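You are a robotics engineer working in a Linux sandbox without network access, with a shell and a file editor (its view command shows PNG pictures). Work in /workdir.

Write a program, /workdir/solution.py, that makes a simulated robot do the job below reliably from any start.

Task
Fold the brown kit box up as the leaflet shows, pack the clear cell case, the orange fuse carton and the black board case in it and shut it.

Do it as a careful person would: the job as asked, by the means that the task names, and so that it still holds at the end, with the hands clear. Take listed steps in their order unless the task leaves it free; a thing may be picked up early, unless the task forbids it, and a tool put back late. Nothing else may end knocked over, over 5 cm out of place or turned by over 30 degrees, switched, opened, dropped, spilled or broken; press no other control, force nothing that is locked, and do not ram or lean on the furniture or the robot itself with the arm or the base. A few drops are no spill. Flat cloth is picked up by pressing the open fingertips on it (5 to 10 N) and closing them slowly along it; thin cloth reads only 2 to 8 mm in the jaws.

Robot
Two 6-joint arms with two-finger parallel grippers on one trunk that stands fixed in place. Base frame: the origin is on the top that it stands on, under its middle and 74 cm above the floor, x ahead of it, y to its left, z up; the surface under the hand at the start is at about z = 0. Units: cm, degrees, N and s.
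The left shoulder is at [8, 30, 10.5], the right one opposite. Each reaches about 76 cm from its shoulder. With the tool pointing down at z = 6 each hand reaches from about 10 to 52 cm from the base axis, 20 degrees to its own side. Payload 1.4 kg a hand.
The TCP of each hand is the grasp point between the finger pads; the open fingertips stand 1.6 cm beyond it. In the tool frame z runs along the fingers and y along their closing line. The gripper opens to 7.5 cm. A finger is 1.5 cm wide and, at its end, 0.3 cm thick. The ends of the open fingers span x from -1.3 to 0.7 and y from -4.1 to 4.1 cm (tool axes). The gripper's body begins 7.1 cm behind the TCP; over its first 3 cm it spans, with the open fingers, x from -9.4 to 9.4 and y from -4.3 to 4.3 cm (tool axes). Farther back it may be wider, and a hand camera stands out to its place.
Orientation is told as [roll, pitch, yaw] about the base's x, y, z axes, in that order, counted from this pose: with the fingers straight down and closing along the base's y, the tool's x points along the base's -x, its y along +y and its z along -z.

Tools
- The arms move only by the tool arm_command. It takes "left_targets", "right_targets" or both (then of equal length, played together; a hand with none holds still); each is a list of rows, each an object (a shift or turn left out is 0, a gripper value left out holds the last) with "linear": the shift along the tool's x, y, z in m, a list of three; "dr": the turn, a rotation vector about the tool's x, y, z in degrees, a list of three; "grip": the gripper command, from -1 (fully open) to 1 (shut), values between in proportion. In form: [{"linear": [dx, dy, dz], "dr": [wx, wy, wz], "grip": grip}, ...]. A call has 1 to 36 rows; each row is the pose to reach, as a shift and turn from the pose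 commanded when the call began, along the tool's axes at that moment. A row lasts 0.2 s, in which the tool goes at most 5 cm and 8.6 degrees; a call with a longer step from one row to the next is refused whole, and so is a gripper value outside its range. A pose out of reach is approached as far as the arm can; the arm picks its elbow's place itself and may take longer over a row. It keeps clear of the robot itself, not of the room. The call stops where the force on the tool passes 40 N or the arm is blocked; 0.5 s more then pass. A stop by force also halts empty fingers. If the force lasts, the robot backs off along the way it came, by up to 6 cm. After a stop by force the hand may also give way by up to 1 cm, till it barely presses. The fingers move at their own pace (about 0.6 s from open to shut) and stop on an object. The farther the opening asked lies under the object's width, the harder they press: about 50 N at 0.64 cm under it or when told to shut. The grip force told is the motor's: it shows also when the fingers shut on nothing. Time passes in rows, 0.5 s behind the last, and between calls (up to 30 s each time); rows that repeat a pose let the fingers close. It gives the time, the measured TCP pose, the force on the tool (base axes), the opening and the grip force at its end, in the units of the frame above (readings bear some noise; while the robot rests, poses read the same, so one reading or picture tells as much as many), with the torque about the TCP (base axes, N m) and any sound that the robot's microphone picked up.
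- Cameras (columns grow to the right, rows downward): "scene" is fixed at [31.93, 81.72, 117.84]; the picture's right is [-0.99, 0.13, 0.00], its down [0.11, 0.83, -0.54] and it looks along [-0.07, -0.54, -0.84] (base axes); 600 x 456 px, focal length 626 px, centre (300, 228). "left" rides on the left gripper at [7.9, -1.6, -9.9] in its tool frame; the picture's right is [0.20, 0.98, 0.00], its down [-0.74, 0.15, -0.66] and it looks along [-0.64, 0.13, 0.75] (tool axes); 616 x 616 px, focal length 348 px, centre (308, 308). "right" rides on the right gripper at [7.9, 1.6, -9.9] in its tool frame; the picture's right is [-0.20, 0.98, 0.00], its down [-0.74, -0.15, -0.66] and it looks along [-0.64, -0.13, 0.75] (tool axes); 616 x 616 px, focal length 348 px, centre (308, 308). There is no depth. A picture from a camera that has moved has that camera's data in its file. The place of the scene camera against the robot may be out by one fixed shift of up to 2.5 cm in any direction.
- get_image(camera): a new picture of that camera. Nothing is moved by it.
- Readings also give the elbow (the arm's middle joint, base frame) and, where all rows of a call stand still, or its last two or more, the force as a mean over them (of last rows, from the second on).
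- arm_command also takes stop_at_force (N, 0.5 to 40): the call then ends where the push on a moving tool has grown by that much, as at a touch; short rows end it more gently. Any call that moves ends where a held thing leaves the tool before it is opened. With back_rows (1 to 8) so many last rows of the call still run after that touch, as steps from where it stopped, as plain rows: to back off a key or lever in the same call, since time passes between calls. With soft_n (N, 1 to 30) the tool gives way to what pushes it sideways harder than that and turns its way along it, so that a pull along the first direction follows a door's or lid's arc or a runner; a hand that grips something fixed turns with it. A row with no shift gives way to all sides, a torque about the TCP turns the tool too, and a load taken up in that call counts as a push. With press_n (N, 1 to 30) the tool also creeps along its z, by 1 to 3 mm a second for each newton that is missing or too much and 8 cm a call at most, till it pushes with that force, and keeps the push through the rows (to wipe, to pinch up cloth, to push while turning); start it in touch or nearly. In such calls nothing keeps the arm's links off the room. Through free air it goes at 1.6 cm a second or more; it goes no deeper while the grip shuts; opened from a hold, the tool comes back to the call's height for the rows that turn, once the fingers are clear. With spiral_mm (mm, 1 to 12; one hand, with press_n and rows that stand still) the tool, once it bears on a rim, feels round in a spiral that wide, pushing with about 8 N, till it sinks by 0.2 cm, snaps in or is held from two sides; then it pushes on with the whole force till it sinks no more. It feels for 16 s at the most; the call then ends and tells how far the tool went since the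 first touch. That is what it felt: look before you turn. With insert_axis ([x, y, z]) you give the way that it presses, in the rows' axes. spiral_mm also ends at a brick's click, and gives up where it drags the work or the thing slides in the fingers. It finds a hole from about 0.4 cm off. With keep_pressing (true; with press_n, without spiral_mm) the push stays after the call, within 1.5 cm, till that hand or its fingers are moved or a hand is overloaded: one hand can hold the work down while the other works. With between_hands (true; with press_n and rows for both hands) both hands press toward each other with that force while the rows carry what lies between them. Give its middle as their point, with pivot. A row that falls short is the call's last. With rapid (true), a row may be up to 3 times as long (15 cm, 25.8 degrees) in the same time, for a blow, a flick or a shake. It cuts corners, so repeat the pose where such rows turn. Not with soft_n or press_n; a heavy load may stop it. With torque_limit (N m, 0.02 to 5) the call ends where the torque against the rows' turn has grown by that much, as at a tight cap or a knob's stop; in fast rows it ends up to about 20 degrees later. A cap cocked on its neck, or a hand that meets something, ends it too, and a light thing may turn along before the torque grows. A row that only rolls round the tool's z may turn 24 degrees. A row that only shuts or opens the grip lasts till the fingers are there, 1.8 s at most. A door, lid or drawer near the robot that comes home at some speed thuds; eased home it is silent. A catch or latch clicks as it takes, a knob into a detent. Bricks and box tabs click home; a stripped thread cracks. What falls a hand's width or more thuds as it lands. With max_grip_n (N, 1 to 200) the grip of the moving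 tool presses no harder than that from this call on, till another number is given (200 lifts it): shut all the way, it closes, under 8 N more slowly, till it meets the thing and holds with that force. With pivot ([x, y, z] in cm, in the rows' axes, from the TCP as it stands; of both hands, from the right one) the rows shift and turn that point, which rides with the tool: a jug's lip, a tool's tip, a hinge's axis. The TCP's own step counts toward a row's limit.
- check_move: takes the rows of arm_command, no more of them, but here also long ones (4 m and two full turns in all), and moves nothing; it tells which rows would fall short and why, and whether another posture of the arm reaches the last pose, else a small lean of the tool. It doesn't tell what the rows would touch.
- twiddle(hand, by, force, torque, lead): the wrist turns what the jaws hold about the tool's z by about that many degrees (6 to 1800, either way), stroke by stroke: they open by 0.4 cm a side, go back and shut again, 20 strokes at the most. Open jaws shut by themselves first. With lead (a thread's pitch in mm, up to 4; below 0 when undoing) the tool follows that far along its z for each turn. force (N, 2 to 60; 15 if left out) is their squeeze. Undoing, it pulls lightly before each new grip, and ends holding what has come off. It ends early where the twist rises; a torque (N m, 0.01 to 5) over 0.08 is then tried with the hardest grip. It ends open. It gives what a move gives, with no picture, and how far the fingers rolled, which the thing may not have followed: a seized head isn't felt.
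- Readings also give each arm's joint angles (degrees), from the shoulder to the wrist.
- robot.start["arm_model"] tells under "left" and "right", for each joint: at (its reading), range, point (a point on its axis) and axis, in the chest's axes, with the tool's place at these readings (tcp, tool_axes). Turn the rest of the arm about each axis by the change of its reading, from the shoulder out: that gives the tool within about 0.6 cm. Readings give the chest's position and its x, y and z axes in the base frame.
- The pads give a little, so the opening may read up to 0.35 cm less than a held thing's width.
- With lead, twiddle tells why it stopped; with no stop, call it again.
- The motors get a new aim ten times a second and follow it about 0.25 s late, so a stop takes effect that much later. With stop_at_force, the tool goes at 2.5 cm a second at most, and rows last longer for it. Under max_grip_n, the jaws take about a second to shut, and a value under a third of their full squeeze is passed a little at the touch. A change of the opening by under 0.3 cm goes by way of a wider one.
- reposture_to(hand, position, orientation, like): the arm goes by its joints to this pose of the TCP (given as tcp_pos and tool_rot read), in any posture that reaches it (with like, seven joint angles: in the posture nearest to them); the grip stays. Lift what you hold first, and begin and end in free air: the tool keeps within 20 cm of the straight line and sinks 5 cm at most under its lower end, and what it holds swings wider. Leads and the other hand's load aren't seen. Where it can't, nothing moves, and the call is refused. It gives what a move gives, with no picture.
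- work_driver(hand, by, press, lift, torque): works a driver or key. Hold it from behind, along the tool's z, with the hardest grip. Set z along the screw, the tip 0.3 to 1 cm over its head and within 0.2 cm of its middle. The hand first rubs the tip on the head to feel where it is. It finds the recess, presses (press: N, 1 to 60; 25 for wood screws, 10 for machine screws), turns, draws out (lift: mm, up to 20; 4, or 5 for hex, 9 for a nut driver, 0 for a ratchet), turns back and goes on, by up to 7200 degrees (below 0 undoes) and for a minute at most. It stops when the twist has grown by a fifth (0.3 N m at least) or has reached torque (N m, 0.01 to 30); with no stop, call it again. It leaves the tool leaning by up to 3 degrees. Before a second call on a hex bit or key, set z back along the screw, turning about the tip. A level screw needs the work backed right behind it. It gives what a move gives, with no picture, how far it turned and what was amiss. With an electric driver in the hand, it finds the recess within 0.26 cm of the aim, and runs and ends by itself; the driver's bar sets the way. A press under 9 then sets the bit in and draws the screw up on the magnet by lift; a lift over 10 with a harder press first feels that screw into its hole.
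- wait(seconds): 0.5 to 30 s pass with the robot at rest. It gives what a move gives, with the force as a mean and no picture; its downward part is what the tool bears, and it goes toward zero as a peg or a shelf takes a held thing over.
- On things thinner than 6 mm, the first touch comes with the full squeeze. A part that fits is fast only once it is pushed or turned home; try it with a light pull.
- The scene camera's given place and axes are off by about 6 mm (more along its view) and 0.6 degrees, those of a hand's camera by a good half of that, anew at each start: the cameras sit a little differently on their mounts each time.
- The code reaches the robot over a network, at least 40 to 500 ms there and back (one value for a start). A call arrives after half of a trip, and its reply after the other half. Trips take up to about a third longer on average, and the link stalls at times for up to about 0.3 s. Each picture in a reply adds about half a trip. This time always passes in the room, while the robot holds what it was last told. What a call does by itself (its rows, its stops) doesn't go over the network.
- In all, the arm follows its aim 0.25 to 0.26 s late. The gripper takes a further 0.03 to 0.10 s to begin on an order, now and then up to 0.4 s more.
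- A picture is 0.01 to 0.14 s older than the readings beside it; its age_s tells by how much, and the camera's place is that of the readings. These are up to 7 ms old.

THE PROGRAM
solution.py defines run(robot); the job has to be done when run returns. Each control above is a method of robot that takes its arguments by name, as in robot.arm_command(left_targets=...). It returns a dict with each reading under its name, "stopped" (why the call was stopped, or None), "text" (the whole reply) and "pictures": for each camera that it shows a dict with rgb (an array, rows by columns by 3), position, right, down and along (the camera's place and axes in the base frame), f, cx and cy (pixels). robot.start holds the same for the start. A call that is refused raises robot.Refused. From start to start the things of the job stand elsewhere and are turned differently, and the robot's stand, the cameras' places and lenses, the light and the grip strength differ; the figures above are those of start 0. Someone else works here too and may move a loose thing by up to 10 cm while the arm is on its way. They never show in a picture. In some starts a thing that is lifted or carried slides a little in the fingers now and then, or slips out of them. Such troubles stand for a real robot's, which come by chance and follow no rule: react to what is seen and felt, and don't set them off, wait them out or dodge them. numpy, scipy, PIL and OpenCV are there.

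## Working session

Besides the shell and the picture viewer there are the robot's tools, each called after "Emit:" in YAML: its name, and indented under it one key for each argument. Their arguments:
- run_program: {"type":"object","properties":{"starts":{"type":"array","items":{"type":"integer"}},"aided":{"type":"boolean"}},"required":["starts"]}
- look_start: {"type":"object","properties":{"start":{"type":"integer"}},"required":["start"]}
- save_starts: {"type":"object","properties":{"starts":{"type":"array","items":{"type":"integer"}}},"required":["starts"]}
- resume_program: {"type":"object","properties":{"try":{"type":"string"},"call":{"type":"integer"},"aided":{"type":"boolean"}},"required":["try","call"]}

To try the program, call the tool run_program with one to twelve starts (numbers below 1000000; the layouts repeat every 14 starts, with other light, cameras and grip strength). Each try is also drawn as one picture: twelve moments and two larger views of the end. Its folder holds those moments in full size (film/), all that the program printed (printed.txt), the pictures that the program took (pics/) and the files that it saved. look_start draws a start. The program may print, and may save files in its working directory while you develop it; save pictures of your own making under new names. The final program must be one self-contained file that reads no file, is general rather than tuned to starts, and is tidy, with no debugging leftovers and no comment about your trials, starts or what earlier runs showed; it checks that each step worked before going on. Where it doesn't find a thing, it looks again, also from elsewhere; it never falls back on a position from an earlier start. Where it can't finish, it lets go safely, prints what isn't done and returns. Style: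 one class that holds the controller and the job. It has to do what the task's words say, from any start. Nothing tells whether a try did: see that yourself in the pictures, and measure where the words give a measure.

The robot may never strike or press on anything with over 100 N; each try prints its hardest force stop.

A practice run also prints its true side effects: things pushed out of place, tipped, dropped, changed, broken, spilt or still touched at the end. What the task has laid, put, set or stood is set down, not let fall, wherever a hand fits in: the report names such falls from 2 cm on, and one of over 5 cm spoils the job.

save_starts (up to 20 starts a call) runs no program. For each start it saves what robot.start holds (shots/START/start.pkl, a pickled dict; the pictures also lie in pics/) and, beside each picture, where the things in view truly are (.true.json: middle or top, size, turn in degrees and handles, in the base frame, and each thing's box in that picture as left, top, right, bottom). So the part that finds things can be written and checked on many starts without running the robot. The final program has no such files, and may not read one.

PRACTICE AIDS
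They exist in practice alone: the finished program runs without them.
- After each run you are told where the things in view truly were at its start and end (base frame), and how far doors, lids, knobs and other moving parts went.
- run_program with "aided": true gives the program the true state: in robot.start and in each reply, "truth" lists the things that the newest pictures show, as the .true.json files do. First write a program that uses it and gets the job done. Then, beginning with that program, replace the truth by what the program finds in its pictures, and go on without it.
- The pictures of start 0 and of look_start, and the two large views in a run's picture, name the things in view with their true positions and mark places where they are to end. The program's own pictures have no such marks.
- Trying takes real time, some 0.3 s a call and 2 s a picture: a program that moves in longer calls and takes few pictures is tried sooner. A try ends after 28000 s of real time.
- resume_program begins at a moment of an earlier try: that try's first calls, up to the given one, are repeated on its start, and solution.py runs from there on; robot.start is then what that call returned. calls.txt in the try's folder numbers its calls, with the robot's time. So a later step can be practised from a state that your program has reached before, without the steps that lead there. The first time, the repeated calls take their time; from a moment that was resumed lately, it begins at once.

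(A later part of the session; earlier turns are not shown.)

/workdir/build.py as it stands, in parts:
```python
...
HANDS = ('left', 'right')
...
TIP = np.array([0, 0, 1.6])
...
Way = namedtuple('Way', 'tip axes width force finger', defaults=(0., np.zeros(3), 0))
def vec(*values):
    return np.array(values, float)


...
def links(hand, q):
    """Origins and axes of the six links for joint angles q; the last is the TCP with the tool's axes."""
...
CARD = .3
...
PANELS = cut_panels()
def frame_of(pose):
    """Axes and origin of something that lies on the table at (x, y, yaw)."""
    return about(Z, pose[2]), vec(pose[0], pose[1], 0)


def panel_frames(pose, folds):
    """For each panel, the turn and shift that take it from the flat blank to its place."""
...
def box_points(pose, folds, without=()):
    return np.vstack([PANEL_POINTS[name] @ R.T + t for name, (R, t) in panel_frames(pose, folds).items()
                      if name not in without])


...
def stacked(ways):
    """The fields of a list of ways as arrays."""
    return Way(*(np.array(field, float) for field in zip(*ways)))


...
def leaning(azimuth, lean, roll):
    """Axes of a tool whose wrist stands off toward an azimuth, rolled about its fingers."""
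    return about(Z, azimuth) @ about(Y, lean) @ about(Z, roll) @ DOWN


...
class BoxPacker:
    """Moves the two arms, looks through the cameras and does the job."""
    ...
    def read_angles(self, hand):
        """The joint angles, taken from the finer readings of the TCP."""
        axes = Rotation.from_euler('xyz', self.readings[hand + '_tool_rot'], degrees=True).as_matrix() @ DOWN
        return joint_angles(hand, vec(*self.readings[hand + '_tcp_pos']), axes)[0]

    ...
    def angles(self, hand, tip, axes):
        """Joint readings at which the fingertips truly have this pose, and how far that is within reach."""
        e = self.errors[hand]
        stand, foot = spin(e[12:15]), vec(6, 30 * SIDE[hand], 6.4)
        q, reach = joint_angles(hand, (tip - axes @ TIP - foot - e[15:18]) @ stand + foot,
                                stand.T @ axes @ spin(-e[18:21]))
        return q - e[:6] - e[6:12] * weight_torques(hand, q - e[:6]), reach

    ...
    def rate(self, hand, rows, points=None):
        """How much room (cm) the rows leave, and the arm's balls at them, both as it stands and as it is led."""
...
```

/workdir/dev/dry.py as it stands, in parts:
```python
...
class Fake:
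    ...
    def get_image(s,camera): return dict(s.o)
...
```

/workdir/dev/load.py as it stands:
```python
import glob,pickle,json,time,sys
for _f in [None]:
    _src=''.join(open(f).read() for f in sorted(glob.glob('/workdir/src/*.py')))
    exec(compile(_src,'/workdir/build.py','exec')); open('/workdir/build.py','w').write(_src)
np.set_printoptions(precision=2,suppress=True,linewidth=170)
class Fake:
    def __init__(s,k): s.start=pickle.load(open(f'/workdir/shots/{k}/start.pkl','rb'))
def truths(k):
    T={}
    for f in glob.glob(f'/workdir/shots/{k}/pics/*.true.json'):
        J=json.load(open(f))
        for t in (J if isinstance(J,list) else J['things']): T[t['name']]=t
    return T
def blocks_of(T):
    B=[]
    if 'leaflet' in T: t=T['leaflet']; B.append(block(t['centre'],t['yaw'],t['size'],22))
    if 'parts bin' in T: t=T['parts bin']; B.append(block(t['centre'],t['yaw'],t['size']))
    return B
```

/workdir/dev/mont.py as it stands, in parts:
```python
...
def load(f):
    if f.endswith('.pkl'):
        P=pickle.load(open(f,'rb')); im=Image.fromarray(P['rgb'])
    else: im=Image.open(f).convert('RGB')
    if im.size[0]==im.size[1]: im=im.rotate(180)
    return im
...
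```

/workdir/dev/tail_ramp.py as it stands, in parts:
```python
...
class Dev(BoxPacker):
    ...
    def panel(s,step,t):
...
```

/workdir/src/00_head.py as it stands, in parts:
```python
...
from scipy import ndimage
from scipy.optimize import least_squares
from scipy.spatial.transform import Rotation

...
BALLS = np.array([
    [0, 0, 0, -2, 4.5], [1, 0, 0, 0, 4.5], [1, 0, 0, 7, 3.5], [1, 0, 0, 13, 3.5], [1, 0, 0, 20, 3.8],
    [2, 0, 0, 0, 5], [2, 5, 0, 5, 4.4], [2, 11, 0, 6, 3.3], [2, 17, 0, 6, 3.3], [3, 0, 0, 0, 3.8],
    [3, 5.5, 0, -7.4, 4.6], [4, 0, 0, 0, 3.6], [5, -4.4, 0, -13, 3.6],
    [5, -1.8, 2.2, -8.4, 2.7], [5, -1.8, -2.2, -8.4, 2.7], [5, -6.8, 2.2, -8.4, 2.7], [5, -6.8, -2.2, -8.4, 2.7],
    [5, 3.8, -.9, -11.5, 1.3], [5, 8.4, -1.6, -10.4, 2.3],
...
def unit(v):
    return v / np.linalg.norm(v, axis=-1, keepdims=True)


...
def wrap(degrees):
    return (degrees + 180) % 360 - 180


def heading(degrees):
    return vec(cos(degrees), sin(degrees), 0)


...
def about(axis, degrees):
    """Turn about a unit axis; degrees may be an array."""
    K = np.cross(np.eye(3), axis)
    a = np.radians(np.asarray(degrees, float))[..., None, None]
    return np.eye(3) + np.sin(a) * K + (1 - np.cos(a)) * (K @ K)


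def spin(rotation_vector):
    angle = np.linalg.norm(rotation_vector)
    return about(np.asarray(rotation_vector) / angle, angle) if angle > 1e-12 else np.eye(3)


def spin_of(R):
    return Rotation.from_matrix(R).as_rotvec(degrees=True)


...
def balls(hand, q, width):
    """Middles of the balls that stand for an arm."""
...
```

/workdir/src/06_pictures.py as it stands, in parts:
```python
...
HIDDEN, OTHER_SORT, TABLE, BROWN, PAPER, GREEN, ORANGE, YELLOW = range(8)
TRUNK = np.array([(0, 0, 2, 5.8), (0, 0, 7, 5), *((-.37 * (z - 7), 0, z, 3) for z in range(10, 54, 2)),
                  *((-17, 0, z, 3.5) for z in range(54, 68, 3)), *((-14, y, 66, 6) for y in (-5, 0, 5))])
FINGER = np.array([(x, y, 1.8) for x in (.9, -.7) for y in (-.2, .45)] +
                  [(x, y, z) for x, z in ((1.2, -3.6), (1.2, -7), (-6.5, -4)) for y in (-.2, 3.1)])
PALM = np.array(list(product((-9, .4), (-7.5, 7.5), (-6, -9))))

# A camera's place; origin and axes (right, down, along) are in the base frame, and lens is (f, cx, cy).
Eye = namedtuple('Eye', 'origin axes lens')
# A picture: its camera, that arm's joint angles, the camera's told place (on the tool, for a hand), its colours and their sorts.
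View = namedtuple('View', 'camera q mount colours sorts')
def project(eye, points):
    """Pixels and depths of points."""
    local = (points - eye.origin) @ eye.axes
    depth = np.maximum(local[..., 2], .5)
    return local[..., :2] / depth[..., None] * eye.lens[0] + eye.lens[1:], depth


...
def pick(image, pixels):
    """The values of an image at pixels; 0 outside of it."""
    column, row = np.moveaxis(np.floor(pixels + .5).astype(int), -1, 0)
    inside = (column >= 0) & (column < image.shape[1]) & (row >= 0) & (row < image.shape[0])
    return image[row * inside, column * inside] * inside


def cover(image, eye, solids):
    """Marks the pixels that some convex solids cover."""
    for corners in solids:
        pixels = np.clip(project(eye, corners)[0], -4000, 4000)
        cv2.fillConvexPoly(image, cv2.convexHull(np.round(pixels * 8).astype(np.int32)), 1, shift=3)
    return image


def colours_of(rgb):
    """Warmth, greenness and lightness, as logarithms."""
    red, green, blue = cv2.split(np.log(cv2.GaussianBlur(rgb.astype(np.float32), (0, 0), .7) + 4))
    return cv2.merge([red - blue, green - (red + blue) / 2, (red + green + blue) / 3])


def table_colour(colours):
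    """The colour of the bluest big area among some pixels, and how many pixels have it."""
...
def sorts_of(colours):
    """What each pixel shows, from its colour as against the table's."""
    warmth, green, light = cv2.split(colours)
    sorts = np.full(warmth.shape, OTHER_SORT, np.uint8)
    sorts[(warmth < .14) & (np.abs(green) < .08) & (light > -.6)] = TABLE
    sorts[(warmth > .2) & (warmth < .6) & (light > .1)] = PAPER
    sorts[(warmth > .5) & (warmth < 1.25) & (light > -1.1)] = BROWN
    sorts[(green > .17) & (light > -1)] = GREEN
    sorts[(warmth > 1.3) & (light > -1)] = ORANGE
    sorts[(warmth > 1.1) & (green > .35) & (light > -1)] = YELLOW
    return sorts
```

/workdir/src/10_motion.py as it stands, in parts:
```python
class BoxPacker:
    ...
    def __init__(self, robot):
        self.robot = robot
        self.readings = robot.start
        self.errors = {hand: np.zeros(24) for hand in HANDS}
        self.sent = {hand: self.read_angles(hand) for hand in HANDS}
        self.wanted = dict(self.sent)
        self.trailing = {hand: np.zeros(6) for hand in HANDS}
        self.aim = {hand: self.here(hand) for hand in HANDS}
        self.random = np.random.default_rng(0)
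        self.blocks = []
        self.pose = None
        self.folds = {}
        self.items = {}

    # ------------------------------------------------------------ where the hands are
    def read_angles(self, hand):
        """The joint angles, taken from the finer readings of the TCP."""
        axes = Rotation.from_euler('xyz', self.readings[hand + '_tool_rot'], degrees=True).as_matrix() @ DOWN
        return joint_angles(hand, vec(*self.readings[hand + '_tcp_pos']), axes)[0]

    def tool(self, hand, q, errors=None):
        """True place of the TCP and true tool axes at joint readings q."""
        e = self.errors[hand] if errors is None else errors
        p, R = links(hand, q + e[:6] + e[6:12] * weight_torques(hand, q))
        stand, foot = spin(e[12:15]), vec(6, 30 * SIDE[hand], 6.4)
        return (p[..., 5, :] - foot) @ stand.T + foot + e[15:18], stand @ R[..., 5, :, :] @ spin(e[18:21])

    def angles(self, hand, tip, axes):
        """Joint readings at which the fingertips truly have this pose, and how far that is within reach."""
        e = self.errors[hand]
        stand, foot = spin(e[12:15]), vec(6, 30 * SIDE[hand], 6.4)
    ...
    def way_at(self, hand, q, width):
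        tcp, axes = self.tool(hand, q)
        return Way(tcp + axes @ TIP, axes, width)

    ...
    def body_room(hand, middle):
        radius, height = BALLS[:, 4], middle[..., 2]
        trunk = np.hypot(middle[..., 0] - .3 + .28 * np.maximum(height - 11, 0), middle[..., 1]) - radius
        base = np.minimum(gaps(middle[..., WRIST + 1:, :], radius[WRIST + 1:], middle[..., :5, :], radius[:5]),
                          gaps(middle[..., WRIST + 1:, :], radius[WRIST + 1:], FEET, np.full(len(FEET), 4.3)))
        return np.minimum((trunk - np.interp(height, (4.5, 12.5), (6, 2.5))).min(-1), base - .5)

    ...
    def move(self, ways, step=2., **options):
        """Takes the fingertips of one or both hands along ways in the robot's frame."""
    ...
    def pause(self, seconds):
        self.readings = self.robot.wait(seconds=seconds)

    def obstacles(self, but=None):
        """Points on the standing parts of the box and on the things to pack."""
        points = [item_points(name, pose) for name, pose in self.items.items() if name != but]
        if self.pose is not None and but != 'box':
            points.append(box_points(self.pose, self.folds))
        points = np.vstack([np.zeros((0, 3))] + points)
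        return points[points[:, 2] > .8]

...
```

View /tmp/c1.png

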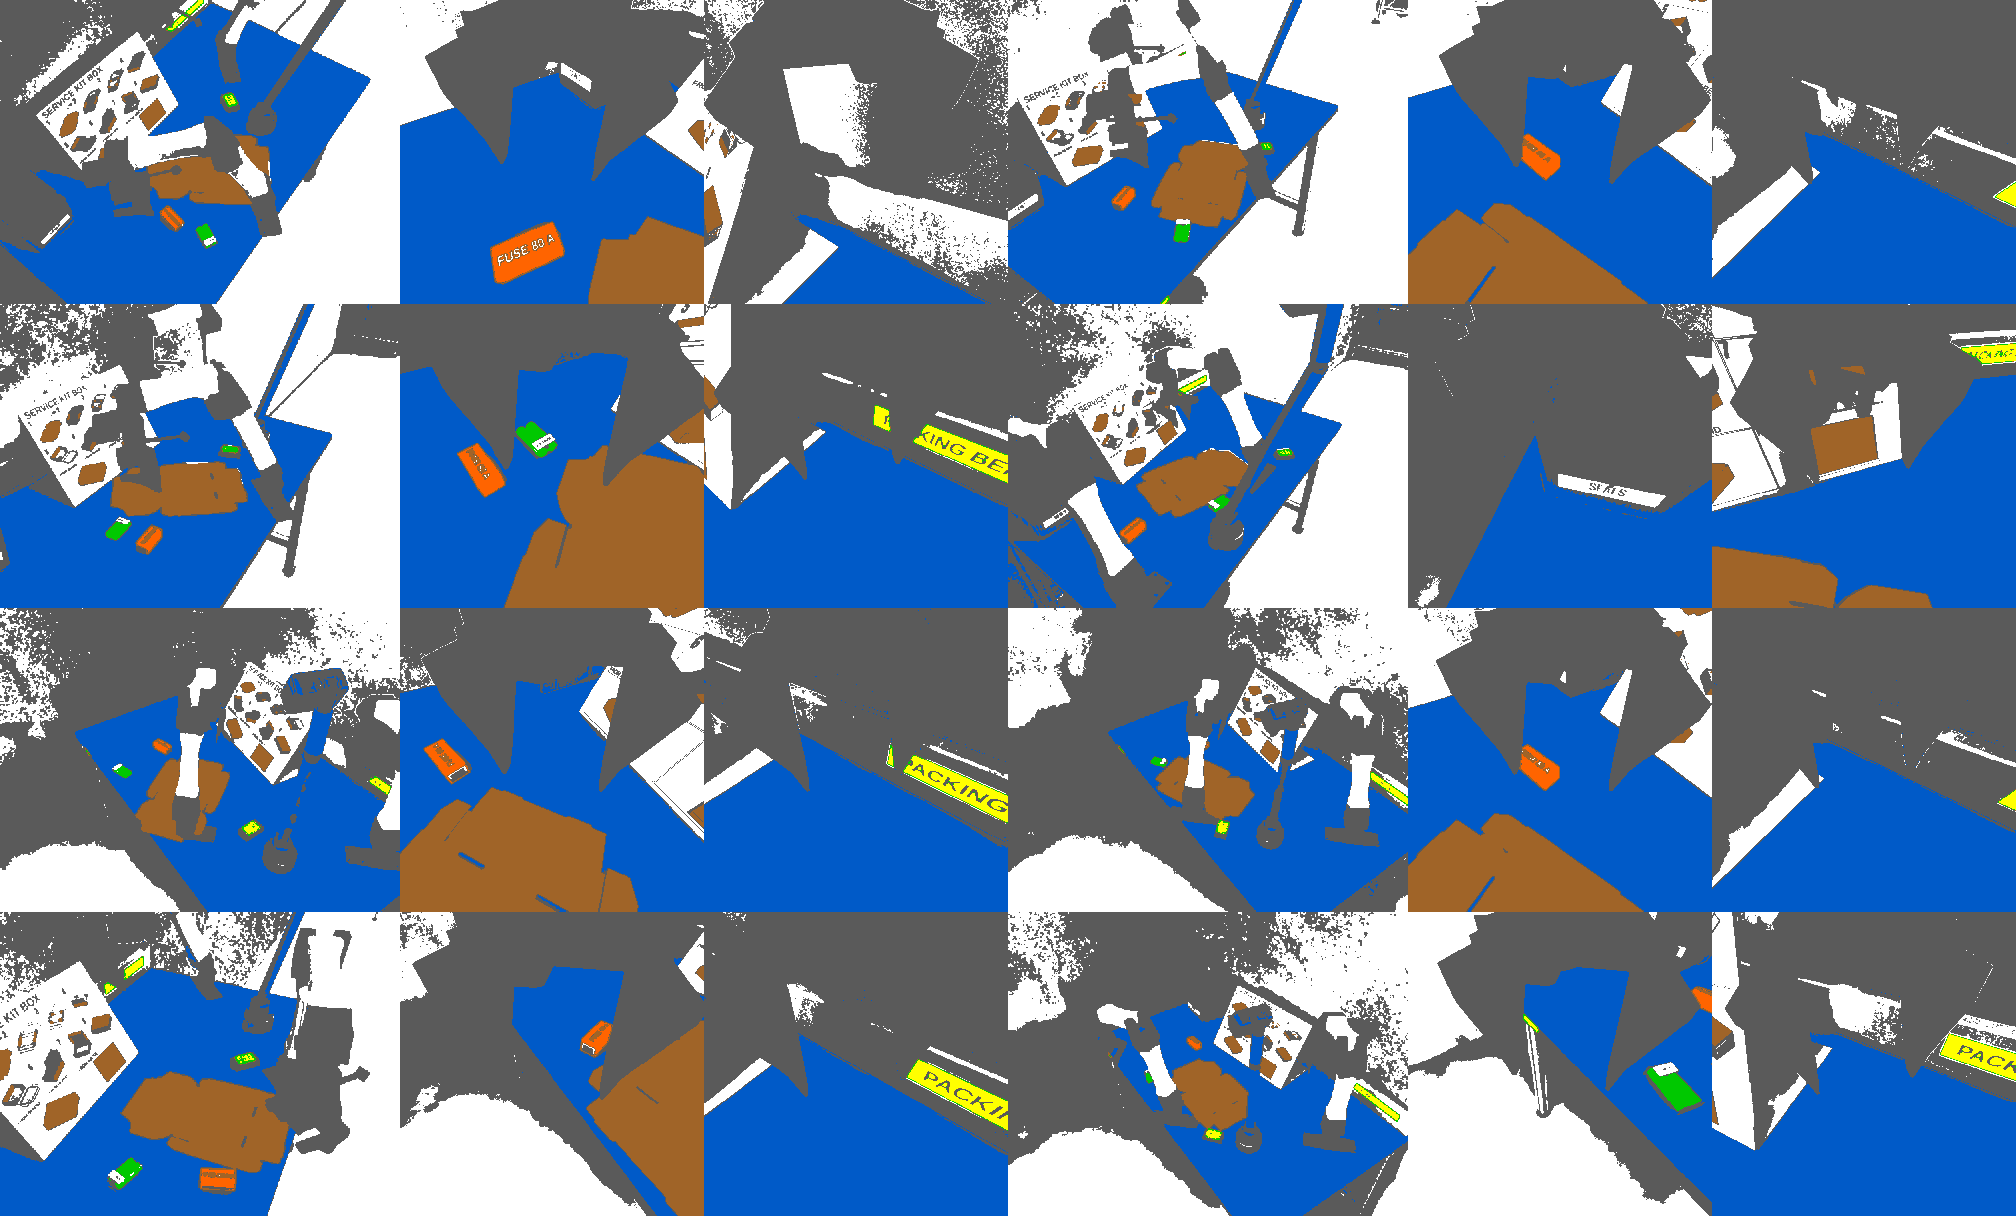

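```bash
cd /workdir; export OMP_NUM_THREADS=1; python3 - <<'E'
import re
s=open('src/06_pictures.py').read()
s=s.replace("""    sorts[(green > .17) & (light > -1)] = GREEN
    sorts[(warmth > 1.3) & (light > -1)] = ORANGE
    sorts[(warmth > 1.1) & (green > .35) & (light > -1)] = YELLOW
""","""    sorts[(green > .17) & (light > -.8)] = GREEN
    sorts[(warmth > 1.3) & (light > -1)] = ORANGE
    sorts[(warmth > .95) & (green > .22) & (light > -1)] = YELLOW
""")
s+='''

def fingertip(view, finger, width):
    """The front corner of a finger's end in the tool's axes, and the pixel at which it is seen (or None)."""
    corner = vec(.7, finger * (width / 2 + .12), 1.6)
    (column, row), inside = project(view.mount, np.array([corner, corner + vec(-.9, .1 * finger, -2.2)]))[0].astype(int)
    origin = np.array([column - 45, row - 25])
    light = np.exp(view.colours[origin[1]:row + 75, origin[0]:column + 45, 2])
    inside = tuple((inside - origin)[::-1])
    dark, bright = np.percentile(light[30:], 10), np.median(light[:15])
    parts = ndimage.label(light < (dark + bright) / 2)[0]
    rows, columns = np.nonzero(parts == parts[inside])
    if bright < 1.7 * dark or not parts[inside] or rows.min() < 3 or np.ptp(columns[rows < rows.min() + 8]) > 16:
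        return corner, None
    return corner, origin + vec(columns[rows < rows.min() + 3].mean(), rows.min() - .5)
'''
open('src/06_pictures.py','w').write(s)
E
cat > /tmp/c2.py <<'E'
exec(open('/workdir/dev/load.py').read())
for h in HANDS:
    x=pickle.load(open(f'/workdir/dev/cal9_{h}.pkl','rb'))['x']; print(x[:6],x[12:18],x[30:33],x[33:36]/5,x[24:27],x[27:30])
res={(h,f):[] for h in HANDS for f in (1,-1)}; ims=[]
for k in list(range(28))+[36,37,38,51,52,66]:
    g=BoxPacker(Fake(k)); s=g.readings
    for h in HANDS:
        P=s['pictures'][h]; q=g.read_angles(h); p,R=(x[5] for x in links(h,q))
        m=Eye(R.T@(P['position']-p),R.T@np.array([P['right'],P['down'],P['along']]).T,vec(P['f'],P['cx']-.5,P['cy']-.5))
        v=View(h,q,m,colours_of(P['rgb']),None)
        for f in (1,-1):
            c,u=fingertip(v,f,s[h+'_gripper_width'])
            if u is not None: res[h,f].append(u-project(m,c)[0])
        if k in (0,9,5,21):
            im=P['rgb'][...,::-1].copy(); w=s[h+'_gripper_width']
            M=cover(np.zeros((616,616),np.uint8),m,[PALM]+[(FINGER+w/2*Y)*vec(1,f,1) for f in (1,-1)])
            im[cv2.morphologyEx(M,cv2.MORPH_GRADIENT,np.ones((3,3)))>0]=(0,0,255)
            for f in (1,-1):
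                c,u=fingertip(v,f,w)
                if u is not None: cv2.circle(im,tuple(np.round(u).astype(int).tolist()),2,(0,255,0),-1)
            ims.append(cv2.resize(im[::-1,::-1],(430,430),interpolation=cv2.INTER_AREA))
for k,v in res.items(): v=np.array(v); print(k,len(v),np.median(v,0),v.std(0))
cv2.imwrite('/tmp/c1.png',np.vstack([np.hstack(ims[:4]),np.hstack(ims[4:])]))
E
python3 /tmp/c2.py; cat /tmp/scan10a.log
```

```text
[0.11 0.33 0.88 0.79 1.37 1.4 ] [ 0.    0.03 -0.13  0.66  0.78 -0.03] [ 0.11 -1.07 -0.11] [ 0.22 -0.12 -0.3 ] [0.15 0.57 0.39] [ 0. -0.  0.]
[ 0.15  0.08  2.16 -3.93  0.44 -0.8 ] [-0.    0.03 -0.2   0.9   1.41  0.  ] [-0.02 -0.97  0.15] [-1.03  0.23  0.25] [ 0.47 -0.08 -1.31] [ 0. -0.  0.]
('left', 1) 25 [-3.3   3.81] [10.39  4.92]
('left', -1) 33 [-3.06  2.58] [7.43 5.54]
('right', 1) 29 [2.07 2.12] [9.58 6.01]
('right', -1) 28 [-0.55  2.77] [6.98 3.95]
left side 121 62 12 8
right side 95 38 9 5
front 113 65 3 5
left wing 66 15 7 2
right wing 66 14 12 2
flap 114 70 34 6
back 144 91 62 12
shut 292 279 0 32
left back ear 84 14 1 3
left front ear 84 39 18 9
right back ear 84 9 5 2
```

View /tmp/c1.png

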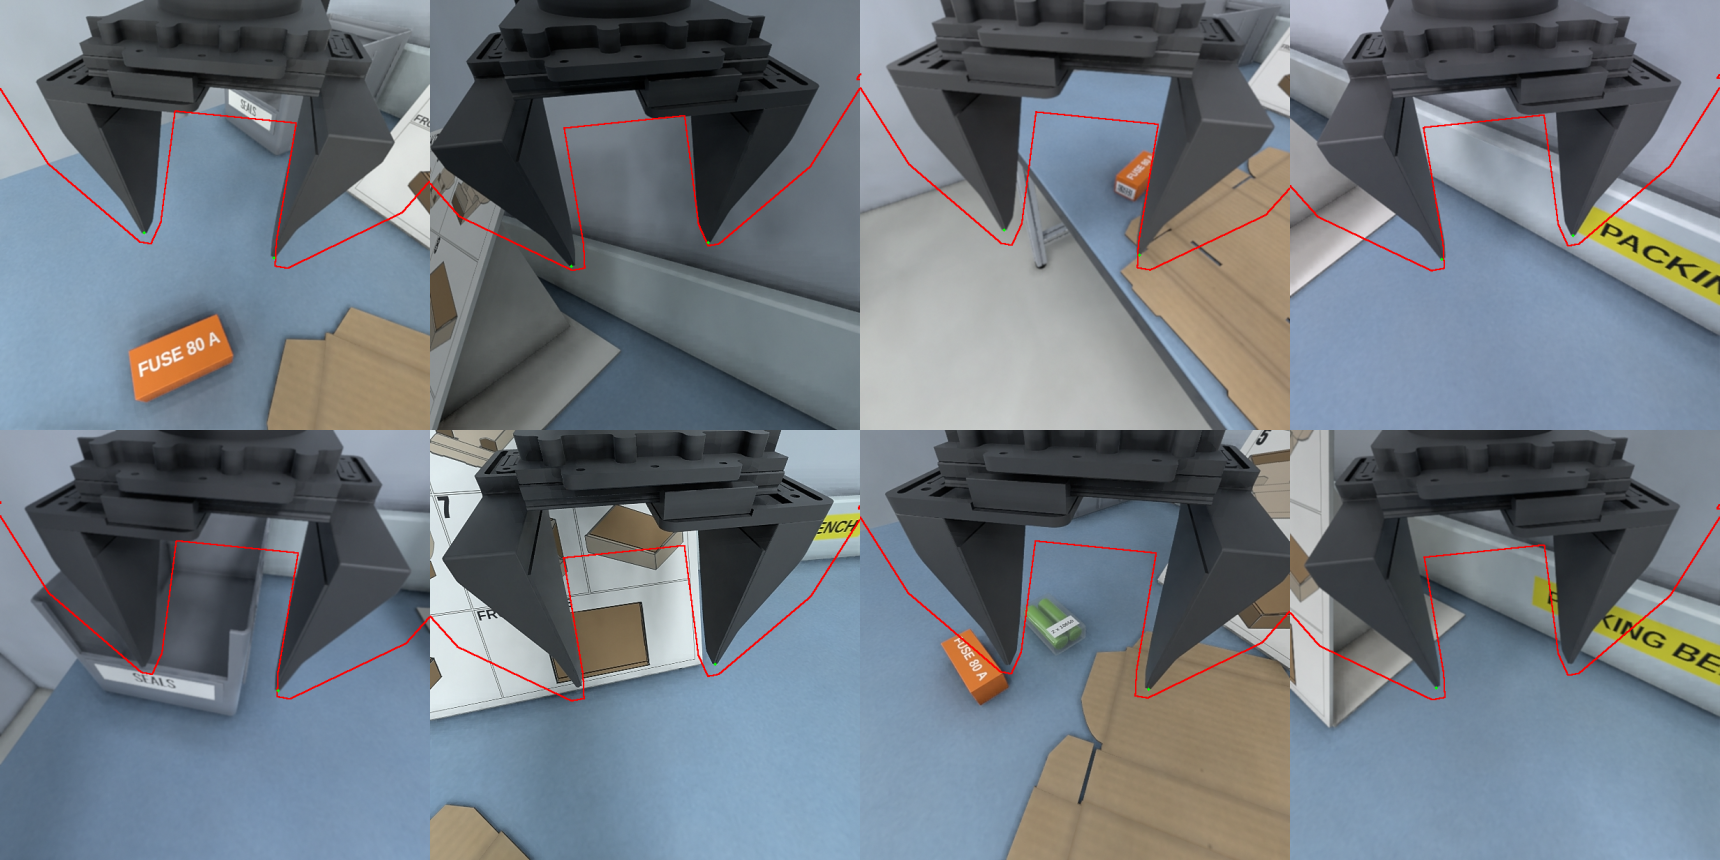

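```bash
cd /workdir; export OMP_NUM_THREADS=1; python3 - <<'E'
s=open('src/06_pictures.py').read()
s=s.replace("((1.2, -3.6), (1.2, -7), (-6.5, -4)) for y in (-.2, 3.1)])","((1, -3.9), (1, -7), (-6.5, -4)) for y in (-.25, 2.5)])")
s=s.replace("PALM = np.array(list(product((-9, .4), (-7.5, 7.5), (-6, -9))))","PALM = np.array(list(product((-9, .4), (-7, 7), (-6.3, -9))))")
s=s.replace("vec(.7, finger * (width / 2 + .12), 1.6)","vec(.62, finger * (width / 2 + .1), 1.52)")
s+='''

def evidence(view, own, others=0.):
    """For each pixel, how much it speaks for a thing of some sorts being there."""
    weights = np.full(8, others, np.float32)
    weights[[HIDDEN, TABLE, BROWN]] = 0, -1, -1
    weights[own] = 1
    return weights[view.sorts]


def slabs(pose, folds):
    """The corners of each panel."""
    return [np.vstack([PANELS[name].outline + Z * CARD / 2, PANELS[name].outline - Z * CARD / 2]) @ R.T + t
            for name, (R, t) in panel_frames(pose, folds).items()]


def edge_marks(outline):
    """Points along the edges of a panel, and the edges' directions."""
    edges = [(a, b - a, int(np.linalg.norm(b - a) / .6)) for a, b in zip(outline, np.roll(outline, -1, 0))]
    return np.array([(a + along * (k + .5) / count, unit(along)) for a, along, count in edges for k in range(count)])


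EDGE_MARKS = {name: edge_marks(panel.outline) for name, panel in PANELS.items()}
Outline = namedtuple('Outline', 'points pixels normals depths panels')


def outline_of(eye, shape, pose, folds):
    """Where the box should show against what is behind it, with the outward direction in the picture."""
    frames = panel_frames(pose, folds)
    points, along, thick, panels = (np.concatenate(field) for field in zip(*(
        (marks[:, 0] @ R.T + t, marks[:, 1] @ R.T, np.tile(R[:, 2] * CARD / 2, (len(marks), 1)), np.full(len(marks), name))
        for name, (R, t) in frames.items() for marks in [EDGE_MARKS[name]])))
    pixels, depths = project(eye, points)
    normals = (project(eye, points + .01 * along)[0] - pixels + 1e-9)[:, ::-1] * vec(1, -1)
    normals, covered, found = unit(normals), cover(np.zeros(shape, np.uint8), eye, slabs(pose, folds)), []
    for n in (normals, -normals):
        faces = points + thick * np.sign(np.sum((project(eye, points + thick)[0] - pixels) * n, 1))[:, None]
        seen, far = project(eye, faces)[0], np.maximum(.45 * eye.lens[0] / depths, 3)[:, None]
        free = (depths > 4) & (seen > 3).all(1) & (seen < vec(*shape[::-1]) - 4).all(1)
        for k in (.6, 1, 1.5):
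            free &= pick(covered, seen + k * far * n) == 0
        found.append([field[free] for field in (faces, seen, n, depths, panels)])
    return Outline(*map(np.concatenate, zip(*found)))


def edge_offsets(view, outline, reach):
    """How far out from each point of an outline the nearest edge of card against table lies; nan for none."""
    steps = np.arange(-reach - 4, reach + 5)
    lines = (outline.pixels[:, None] + outline.normals[:, None] * steps[:, None]).astype(np.float32)
    warmth, sorts = cv2.remap(view.colours, lines, None, cv2.INTER_LINEAR)[..., 0] - .38, pick(view.sorts, lines)
    here, then = warmth[:, 3:-5], warmth[:, 4:-4]
    edges = (here > 0) & (then <= 0) & (sorts[:, :-8] == BROWN) & (sorts[:, 8:] == TABLE)
    offsets = np.where(edges, steps[3:-5] + here / np.maximum(here - then, 1e-6), np.inf)
    offsets = np.take_along_axis(offsets, np.abs(offsets).argmin(1)[:, None], 1)[:, 0]
    return np.where(np.isinf(offsets), np.nan, offsets)


def pixel_rates(eye, points, normals):
    """Pixels by which points go along some directions in the picture for each cm that they move."""
    local = (points - eye.origin) @ eye.axes
    rates = np.c_[normals, -np.sum(normals * local[:, :2], 1) / local[:, 2]] * eye.lens[0] / local[:, 2:]
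    return rates @ eye.axes.T


def turn_rates(rates, points, pivot):
    """The same for each degree that they turn about the three axes through a pivot."""
    return np.radians(np.cross(points - pivot, rates))


def climb(score, start, steps, rounds):
    """The best point near a start, by ever shorter steps along the axes; gives its score too."""
    best = score(start), start
    for size in .5 ** np.arange(rounds):
        for _ in range(8):
            tried = [best[1] + sign * size * step for step in np.diag(steps) for sign in (1, -1)]
            better = max(((score(point), point) for point in tried), key=lambda b: b[0])
            if better[0] <= best[0]:
                break
            best = better
    return best


def matches(sights, points, weights, middle, spans, steps, count=1):
    """The best few poses on a grid at which weighted points of a thing fall on evidence, given as (eye, image) pairs."""
    axes = [m + np.arange(-span, span + .01, step) for m, span, step in zip(middle, spans, steps)]
    places = np.array([(x, y, 0) for x in axes[0] for y in axes[1]])
    scores = np.array([sum(pick(image, project(eye, places[:, None] + points @ about(Z, yaw).T)[0]) @ weights
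                           for eye, image in sights) for yaw in axes[2]]).ravel()
    poses, best = np.array([place + yaw * Z for yaw in axes[2] for place in places]), []
    for _ in range(count):
        best.append(poses[scores.argmax()])
        scores[np.abs(wrap(poses - best[-1]) / vec(5, 5, 25)).max(1) < 1] = -np.inf
    return best
'''
open('src/06_pictures.py','w').write(s)

s=open('src/00_head.py').read()
s=s.replace("from scipy.optimize import least_squares\n","")
open('src/00_head.py','w').write(s)

s=open('src/10_motion.py').read()
s=s.replace("""        self.errors = {hand: np.zeros(24) for hand in HANDS}
""","""        self.state, self.doubt = USUAL.copy(), np.diag(UNSURE ** 2)
        self.errors = {camera: self.state[SLOTS[camera]] for camera in (*HANDS, 'scene')}
        self.tints = {}
        self.views = []
""")
s=s.replace(".3 + .28 * np.maximum(height - 11, 0)",".3 + .33 * np.clip(height - 10, 0, 50)")
open('src/10_motion.py','w').write(s)
E
cat > src/07_state.py <<'E'


# ---------------------------------------------------------------- what the pictures correct
# For each arm: its joints' offsets and sag, its stand's turn and shift, its tool's turn, its camera's turn and shift.
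# Then the scene camera's turn and shift, the box's pose, its folds, and the shake of a camera in one picture.
CREASES = list(PANELS)[1:]
SLOTS = {'left': slice(0, 27), 'right': slice(27, 54), 'scene': slice(54, 60), 'pose': slice(60, 63),
         'folds': slice(63, -6), 'shake': slice(-6, None)}
ARM_USUAL = np.r_[np.zeros(6), 0, .03, -.1, .7, .9, 0, 0, -.4, np.zeros(13)]
ARM_UNSURE = np.r_[1, 1, 2, 3, 2, 2, .01, .1, .15, .6, .7, .3, np.repeat([.8, .6, 1, .5, .25], 3)]
USUAL = np.r_[ARM_USUAL, ARM_USUAL, np.zeros(15 + len(CREASES))]
UNSURE = np.r_[ARM_UNSURE, ARM_UNSURE, np.repeat([.6, 1.5], 3), 3, 3, 8, np.full(len(CREASES), .4), np.repeat([.12, .05], 3)]
LOOSE = vec(2, 2, 6)


def lineage(name):
    return [name] + lineage(PANELS[name].parent) if PANELS[name].parent else []


CARRIED = {crease: [name for name in PANELS if crease in lineage(name)] for crease in CREASES}


def loosened(doubt, slots, spread_):
    """A covariance in which some values have become unsure by so much more."""
    doubt, slots = doubt.copy(), np.arange(len(doubt))[slots]
    doubt[slots, slots] += np.square(spread_)
    return doubt


def corrected(doubt, rates, misses, noises):
    """The Kalman filter's change of the state, and the covariance that is left."""
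    weighted = rates.T / noises ** 2
    after = np.linalg.solve(np.eye(len(doubt)) + doubt @ weighted @ rates, doubt)
    after = (after + after.T) / 2
    return after @ weighted @ misses, after


def box_in(state):
    return state[SLOTS['pose']].copy(), dict(zip(CREASES, state[SLOTS['folds']]))


# The outcome of fitting the box to a picture: state, covariance, and how many points of its outline agree and disagree.
Fit = namedtuple('Fit', 'state doubt right wrong')
E
cat > src/30_eyes.py <<'E'
    # ------------------------------------------------------------ looking
    def eye(self, view, state=None):
        """The true place of a picture's camera."""
        state = self.state if state is None else state
        errors, shake = state[SLOTS[view.camera]], state[SLOTS['shake']]
        origin, axes = view.mount.origin + errors[-3:], spin(errors[-6:-3]) @ view.mount.axes
        if view.camera in HANDS:
            tcp, R = self.tool(view.camera, view.q, errors)
            origin, axes = tcp + R @ origin, R @ axes
        return Eye(origin + shake[3:], spin(shake[:3]) @ axes, view.mount.lens)

    def eye_rates(self, view):
        """How the camera turns and shifts with each value of the state."""
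        eye, rates, steps = self.eye(view), np.zeros((6, len(self.state))), np.eye(len(self.state)) * .01
        rates[:, SLOTS['shake']] = np.eye(6)
        for k in np.arange(len(self.state))[SLOTS[view.camera]]:
            moved = self.eye(view, self.state + steps[k])
            rates[:, k] = np.r_[spin_of(moved.axes @ eye.axes.T), moved.origin - eye.origin] / .01
        return rates

    def believe(self, state, doubt):
        """Takes over a corrected state."""
        self.state[:], self.doubt = state, doubt
        self.state[SLOTS['shake']] = self.doubt[SLOTS['shake']] = self.doubt[:, SLOTS['shake']] = 0
        self.doubt = loosened(self.doubt, SLOTS['shake'], UNSURE[SLOTS['shake']])
        for hand, aim in self.aim.items():
            self.aim[hand] = self.way_at(hand, self.wanted[hand], aim.width)._replace(force=aim.force, finger=aim.finger)

    def snap(self, camera, picture=None):
        """Takes a picture and sorts its pixels."""
        if picture is None:
            if camera in HANDS:
                self.pause(.5)
            picture = self.robot.get_image(camera=camera)['pictures'][camera]
        mount = Eye(vec(*picture['position']), np.array([picture[axis] for axis in ('right', 'down', 'along')]).T,
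                    vec(picture['f'], picture['cx'] - .5, picture['cy'] - .5))
        view = View(camera, None, mount, colours_of(np.asarray(picture['rgb'])), None)
        if camera in HANDS:
            q = self.read_angles(camera)
            tcp, R = (field[5] for field in links(camera, q))
            view = view._replace(q=q, mount=Eye(R.T @ (mount.origin - tcp), R.T @ mount.axes, mount.lens))
            self.see_fingertips(view)
        shown = self.robot_in(view) == 0
        tints = self.tints.setdefault(camera, [])
        tints.append(table_colour(view.colours[shown]))
        tint, count = tints[-1]
        if count < 20000:
            tint = max(tints, key=lambda known: known[1])[0]
        colours = view.colours - tint.astype(np.float32)
        return view._replace(colours=colours, sorts=sorts_of(colours) * shown)

    def on_tool(self, view):
        errors = self.errors[view.camera]
        return view.mount._replace(origin=view.mount.origin + errors[-3:], axes=spin(errors[-6:-3]) @ view.mount.axes)

    def see_fingertips(self, view):
        """Corrects a hand camera's place on its tool by where it sees the fingertips."""
        width, mount = self.readings[view.camera + '_gripper_width'], self.on_tool(view)
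        for finger in (1, -1) * (width > 3):
            corner, pixel = fingertip(view, finger, width)
            if pixel is not None:
                shifts, rates = pixel_rates(mount, np.array([corner] * 2), np.eye(2)), np.zeros((2, len(self.state)))
                rates[:, SLOTS[view.camera]][:, -6:] = -np.c_[turn_rates(shifts, corner, mount.origin), shifts]
                miss = pixel - project(self.on_tool(view), corner)[0]
                if miss @ np.linalg.solve(rates @ self.doubt @ rates.T + 4 * np.eye(2), miss) < 12:
                    change, doubt = corrected(self.doubt, rates, miss, np.full(2, 2.))
                    self.believe(self.state + change, doubt)

    def robot_in(self, view):
        """Marks the pixels that the robot may hide."""
        eye, image, spheres = self.eye(view), np.zeros(view.colours.shape[:2], np.uint8), [TRUNK]
        for hand in HANDS:
            width = self.readings[hand + '_gripper_width']
            arm = np.c_[balls(hand, self.read_angles(hand) + self.errors[hand][:6], width), BALLS[:, 4] * .9]
            spheres.append(arm[:6] if hand == view.camera else arm)
            if hand == view.camera:
                cover(image, self.on_tool(view), [PALM] + [(FINGER + width / 2 * Y) * vec(1, s, 1) for s in (1, -1)])
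        spheres = np.vstack(spheres)
        for pixel, depth, radius in zip(*project(eye, spheres[:, :3]), spheres[:, 3]):
            if depth > 1.5 * radius:
                cv2.circle(image, tuple(map(int, pixel)), int(radius * eye.lens[0] / depth), 1, -1)
        return image

    # ------------------------------------------------------------ the box in a picture
    def outline_rates(self, eye, eye_rates, outline, pose, folds):
        """How the points of an outline go outward with each value of the state."""
        shifts = pixel_rates(eye, outline.points, outline.normals)
        rates = -np.c_[turn_rates(shifts, outline.points, eye.origin), shifts] @ eye_rates
        rates[:, SLOTS['pose']] = np.c_[shifts[:, :2], turn_rates(shifts, outline.points, frame_of(pose)[1])[:, 2]]
        frames = panel_frames(pose, folds)
        for k, name in enumerate(CREASES):
            (R, t), panel = frames[name], PANELS[name]
            turns = turn_rates(shifts, outline.points, R @ panel.hinge + t) @ R @ np.cross(panel.outward, Z)
            rates[:, SLOTS['folds'].start + k] = turns * np.isin(outline.panels, CARRIED[name])
        return rates

    def fit_box(self, view, start, doubt):
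        """Draws the box's outline on to the edges in a picture, and with it all else that is unsure."""
        eye_rates, change, after, reach = self.eye_rates(view), 0 * start, doubt, 70
        for _ in range(9):
            eye, box = self.eye(view, start + change), box_in(start + change)
            outline = outline_of(eye, view.sorts.shape, *box)
            if len(outline.points) < 8:
                return Fit(start, doubt, 0, 0)
            rates = self.outline_rates(eye, eye_rates, outline, *box)
            noises = np.hypot(.6, .06 * eye.lens[0] / outline.depths)
            limits = np.minimum(3 * np.sqrt(np.sum(rates @ doubt * rates, 1)), reach) + 2 * noises + 1
            offsets = edge_offsets(view, outline, int(limits.max())) - .4
            near = np.abs(offsets) < limits
            rates, noises, misses = rates[near], noises[near], offsets[near] + rates[near] @ change
            for _ in range(4):
                scale = np.maximum(noises, limits[near] / 6)
                spreads = scale * np.hypot(1, (misses - rates @ change) / scale / 1.5) * np.sqrt(1 + len(misses) / 25)
                change, after = corrected(doubt, rates, misses, spreads)
            if reach < 1:
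                break
            reach = min(reach, limits.max()) * .55 - 1
        margin = outline.normals * (3 + .15 * eye.lens[0] / outline.depths)[:, None]
        inside, outside = (pick(view.sorts, outline.pixels + s * margin) for s in (-1, 1))
        return Fit(start + change, after, np.sum((inside == BROWN) & (outside == TABLE)),
                   np.sum((inside == outside) & np.isin(inside, (BROWN, TABLE))))

    def search_box(self, view, middle, spans):
        """Fits of the box at the likeliest poses within some spans round a pose of its middle."""
        eye, points = self.eye(view), box_points((-5, 0, 0), self.folds)[::3]
        image = cv2.blur(evidence(view, BROWN), (5, 5))
        doubt, fits = loosened(self.doubt, SLOTS['pose'], LOOSE), []
        for pose in matches([(eye, image)], points, np.ones(len(points)), middle, spans, (1.5, 1.5, 7.5), 4):
            start = self.state.copy()
            start[SLOTS['pose']] = pose - 5 * heading(pose[2])
            fits.append(self.fit_box(view, start, doubt))
        return fits

    def see_box(self, view):
        """Corrects the box's place by a picture, and searches for it if it has been moved; tells whether it was seen."""
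        fit = self.fit_box(view, self.state.copy(), loosened(self.doubt, SLOTS['pose'], vec(.1, .1, .2)))
        if fit.wrong > .2 * fit.right + 3:
            fits = [self.fit_box(view, self.state.copy(), loosened(self.doubt, SLOTS['pose'], LOOSE))]
            if fits[0].wrong > .2 * fits[0].right + 3:
                fits += self.search_box(view, self.pose + 5 * heading(self.pose[2]), (12, 12, 45))
            moved = max(fits, key=lambda f: f.right - f.wrong)
            if moved.right - moved.wrong > fit.right - fit.wrong + 15:
                fit = moved
        seen = fit.right >= 15 and fit.wrong < .5 * fit.right
        if seen:
            self.believe(fit.state, fit.doubt)
        return seen

    def discover_box(self, view):
        """Searches a whole picture for the box; tells whether it was found."""
        brown = cv2.blur((self.on_ground(view) == BROWN).astype(np.float32), (22, 22)) * (GROUND[..., 0] < 48)
        fit = max(self.search_box(view, GROUND.reshape(-1, 3)[brown.argmax()], (10.5, 10.5, 180)), key=lambda f: f.right - f.wrong)
        found = fit.right >= 50 and fit.wrong < .15 * fit.right
        if found:
            self.believe(fit.state, fit.doubt)
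        return found

    def on_ground(self, view):
        """The sorts of a picture's pixels, laid out on the table's plane."""
        eye = self.eye(view)
        pixels, depths = project(eye, GROUND)
        return pick(view.sorts, pixels) * (depths > 4) * (np.linalg.norm(GROUND - eye.origin, axis=-1) < 2.8 * eye.origin[2])

E
python3 - <<'E'
s=open('/workdir/src/06_pictures.py').read()
s=s.replace("\n# A camera's place;","GROUND = np.stack(np.meshgrid(np.arange(-35., 85), np.arange(-75., 85), 0., indexing='ij'), -1)[:, :, 0]      # one point a cm\n\n# A camera's place;")
open('/workdir/src/06_pictures.py','w').write(s)
s=open('/workdir/src/10_motion.py').read()
s=s.replace("""        self.pose = None
        self.folds = {}
        self.items = {}
""","""        self.items = {}

    @property
    def pose(self):
        return box_in(self.state)[0]

    @pose.setter
    def pose(self, pose):
        self.state[SLOTS['pose']] = pose

    @property
    def folds(self):
        return box_in(self.state)[1]

    @folds.setter
    def folds(self, folds):
        self.state[SLOTS['folds']] = [folds.get(name, 0.) for name in CREASES]
""")
s=s.replace("if self.pose is not None and but != 'box':","if but != 'box':")
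open('/workdir/src/10_motion.py','w').write(s)
E
cat > /tmp/c3.py <<'E'
exec(open('/workdir/dev/load.py').read())
for k in list(range(28))+[36,37,38,51,52,66]:
    g=BoxPacker(Fake(k)); s=g.readings; T=truths(k); t0=time.time()
    V={c:g.snap(c,s['pictures'][c]) for c in ('scene','left','right')}
    old=g.search_box; keep=[]
    g.search_box=lambda *a:(keep.append(old(*a)),keep[-1])[1]
    ok=g.discover_box(V['scene']); b=T.get('brown kit box'); tp=vec(*b['centre'][:2],b['yaw']+90) if b else np.zeros(3)
    print(k,ok,wrap(g.pose-tp),[(int(f.right),int(f.wrong)) for f in keep[0]],round(time.time()-t0,1))
E
python3 /tmp/c3.py
```

```text
0 True [-0.94 -2.42  1.11] [(73, 0), (47, 25), (73, 0), (73, 0)] 0.3
1 True [0.72 0.88 0.58] [(60, 48), (152, 0), (56, 46), (154, 0)] 0.3
2 True [ 0.21 -1.36 -0.06] [(93, 31), (142, 0), (142, 0), (83, 29)] 0.3
3 True [ 0.07  0.66 -0.48] [(92, 61), (176, 0), (94, 60), (176, 0)] 0.3
4 True [-0.92 -0.3   0.6 ] [(92, 38), (157, 0), (156, 0), (85, 39)] 0.3
5 True [-2.74  0.13  0.16] [(71, 59), (160, 0), (63, 56), (161, 0)] 0.3
6 True [-1.19 -0.47 -0.28] [(82, 60), (166, 0), (166, 0), (86, 60)] 0.3
7 True [ 0.73 -1.61  0.01] [(89, 29), (151, 0), (148, 0), (146, 0)] 0.3
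8 True [-0.05  0.03 -0.29] [(63, 31), (135, 0), (62, 46), (135, 0)] 0.3
9 True [ 0.24 -1.88 -1.04] [(121, 0), (68, 31), (42, 57), (122, 0)] 0.3
10 True [-0.09 -0.61 -0.68] [(97, 12), (126, 0), (53, 46), (66, 34)] 0.3
11 True [0.38 1.71 0.69] [(60, 52), (119, 1), (40, 33), (119, 1)] 0.3
12 True [ 0.38  1.3  -0.09] [(129, 0), (83, 33), (74, 45), (39, 57)] 0.3
13 True [ 0.98 -0.61  0.58] [(84, 57), (174, 0), (81, 60), (174, 0)] 0.3
14 True [ 0.89 -0.66 -0.29] [(74, 26), (103, 0), (38, 39), (38, 35)] 0.3
15 True [-0.63 -0.76  0.09] [(74, 41), (154, 0), (52, 61), (96, 35)] 0.3
16 True [ 2.02 -2.33 -0.42] [(86, 10), (127, 1), (77, 17), (52, 37)] 0.3
17 True [0.71 1.08 0.11] [(97, 39), (143, 0), (89, 51), (143, 0)] 0.3
18 True [-0.9  -1.69  0.73] [(89, 53), (161, 0), (161, 0), (159, 0)] 0.3
19 True [-0.95  0.17  0.32] [(86, 49), (149, 3), (149, 3), (82, 49)] 0.3
20 True [ 0.89 -0.12  0.48] [(81, 57), (163, 0), (82, 55), (163, 0)] 0.3
21 True [ 0.33 -1.46 -0.56] [(146, 0), (89, 34), (146, 0), (76, 45)] 0.3
22 True [ 1.48 -0.9  -0.33] [(148, 0), (104, 12), (149, 0), (97, 24)] 0.3
23 True [ 0.55 -0.06 -0.7 ] [(72, 19), (117, 0), (43, 53), (118, 0)] 0.3
24 True [ 0.45 -0.58  0.32] [(92, 9), (126, 0), (129, 0), (67, 25)] 0.3
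25 True [1.23 1.6  1.46] [(100, 0), (80, 15), (64, 20), (47, 21)] 0.3
26 True [ 0.12 -2.4   0.05] [(130, 0), (87, 25), (130, 0), (87, 28)] 0.3
27 True [ 0.88 -0.24  0.29] [(80, 51), (177, 0), (92, 52), (93, 54)] 0.3
36 True [ 2.73 -0.35 -0.13] [(149, 0), (104, 16), (100, 33), (150, 0)] 0.3
37 True [ 0.64 -1.23 -1.04] [(76, 32), (127, 0), (124, 0), (69, 40)] 0.3
38 True [ 1.   -0.18  0.51] [(96, 14), (136, 0), (52, 51), (62, 35)] 0.3
51 True [-0.58 -1.14 -0.75] [(95, 0), (64, 42), (38, 64), (96, 0)] 0.3
52 True [-0.77  0.52 -0.  ] [(84, 30), (131, 0), (46, 58), (50, 43)] 0.3
66 True [ 2.34 -1.91  0.4 ] [(109, 10), (147, 0), (54, 49), (67, 39)] 0.3
```

```bash
cd /workdir; export OMP_NUM_THREADS=1; cat > /tmp/c4.py <<'E'
exec(open('/workdir/dev/load.py').read())
def run(order,verbose=False):
    g=BoxPacker(Fake(9)); s=g.readings; g.discover_box(g.snap('scene',s['pictures']['scene'])); 
    for h,k in order:
        P=pickle.load(open(f'/workdir/runs/004_start9/c_{h}{k:02d}.pkl','rb')); g.readings=P['o']; t=time.time(); v=g.snap(h,P)
        old=g.fit_box; keep=[]; g.fit_box=lambda *a:(keep.append(old(*a)),keep[-1])[1]
        p0=g.pose; ok=g.see_box(v); g.fit_box=old
        if verbose: print(h,k,ok,[(int(f.right),int(f.wrong)) for f in keep],g.pose,g.pose-p0,round(time.time()-t,2))
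    return g
rs=np.random.RandomState(0)
W=[Way(vec(rs.uniform(18,32),rs.uniform(-22,-2),.5),leaning(rs.uniform(0,360),rs.uniform(0,25),rs.uniform(0,360))) for _ in range(300)]
def tips(g,h,q):
    R,t=frame_of(g.pose); tcp,ax=g.tool(h,q); return (tcp+ax@TIP-t)@R
ref=run([(h,k) for k in range(22) for h in HANDS][:8],True); ref=run([(h,k) for k in range(22) for h in HANDS])
for h in HANDS: print(ref.errors[h])
print(ref.errors['scene'],ref.pose,ref.state[SLOTS['folds']])
Q={}
for h in HANDS:
    r=stacked(W); q,_=ref.angles(h,r.tip,r.axes); Q[h]=q[ref.rate(h,r)[0]>0]
    c=BoxPacker(Fake(9)); c.pose=vec(20.88,-14.1,229); x=pickle.load(open(f'/workdir/dev/cal9_{h}.pkl','rb'))['x']; e=c.errors[h]; e[:]=0
    e[:6]=x[:6]; e[6:12]=x[12:18]; e[12:15]=x[30:33]; e[15:18]=x[33:36]/5; e[18:21]=x[24:27]
    d=tips(c,h,Q[h])-tips(ref,h,Q[h]); print('cal9',h,len(d),d.mean(0),d.std(0))
for n in (2,4,6,8):
  for rep in range(2):
    g=run([(h,k) for h in HANDS for k in rs.permutation(22)[:n]])
    print(n,*[np.sqrt(((tips(g,h,Q[h])-tips(ref,h,Q[h]))**2).mean(0)) for h in HANDS])
E
python3 /tmp/c4.py
```

```text
left 0 True [(40, 0)] [  20.91  -14.6  -131.99] [-0.23  1.39  0.05] 0.09
right 0 True [(44, 0)] [  21.62  -14.35 -132.  ] [ 0.71  0.25 -0.01] 0.08
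left 1 True [(101, 0)] [  21.37  -14.35 -131.78] [-0.25  0.01  0.21] 0.08
right 1 True [(62, 0)] [  21.47  -14.27 -131.74] [0.09 0.08 0.04] 0.08
left 2 True [(66, 0)] [  21.47  -14.1  -131.7 ] [0.01 0.15 0.04] 0.08
right 2 True [(63, 0)] [  21.59  -14.25 -131.56] [ 0.12 -0.16  0.14] 0.07
left 3 True [(57, 0)] [  21.36  -14.13 -130.86] [-0.22  0.13  0.68] 0.07
right 3 True [(54, 0)] [  21.32  -14.15 -130.9 ] [-0.04 -0.01 -0.03] 0.07
[ 0.12 -0.49  0.26  1.29  1.4   1.5   0.    0.06 -0.03  0.77  0.49  0.    0.06 -0.98 -0.07  0.72 -0.25 -0.42 -0.23  0.65  0.36  0.34 -0.27  0.13  0.01 -0.21 -0.04]
[ 0.25 -0.2   1.21 -3.68  0.47 -1.6  -0.    0.05 -0.04  0.96  1.6  -0.    0.08 -0.87  0.17 -0.64  0.04  0.41  0.46 -0.05 -0.3  -0.08  0.02 -0.28  0.07  0.07  0.27]
[-0.34 -0.02  0.67 -0.72  1.3   1.48] [  21.31  -14.15 -130.75] [ 0.04  0.11  0.16  0.14  0.16 -0.07  0.12  0.1   0.07 -0.11  0.1   0.18 -0.02  0.  ]
cal9 left 134 [ 0.02 -0.06 -0.3 ] [0.02 0.04 0.02]
cal9 right 209 [-0.08 -0.05 -0.3 ] [0.06 0.04 0.02]
2 [0.44 0.37 0.09] [0.19 0.14 0.09]
2 [0.29 0.29 0.11] [0.32 0.17 0.09]
4 [0.07 0.19 0.14] [0.12 0.15 0.09]
4 [0.1  0.15 0.06] [0.07 0.06 0.12]
6 [0.1  0.27 0.04] [0.16 0.15 0.09]
6 [0.07 0.22 0.1 ] [0.24 0.05 0.09]
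8 [0.07 0.15 0.04] [0.2  0.34 0.53]
8 [0.04 0.06 0.03] [0.25 0.12 0.06]
```

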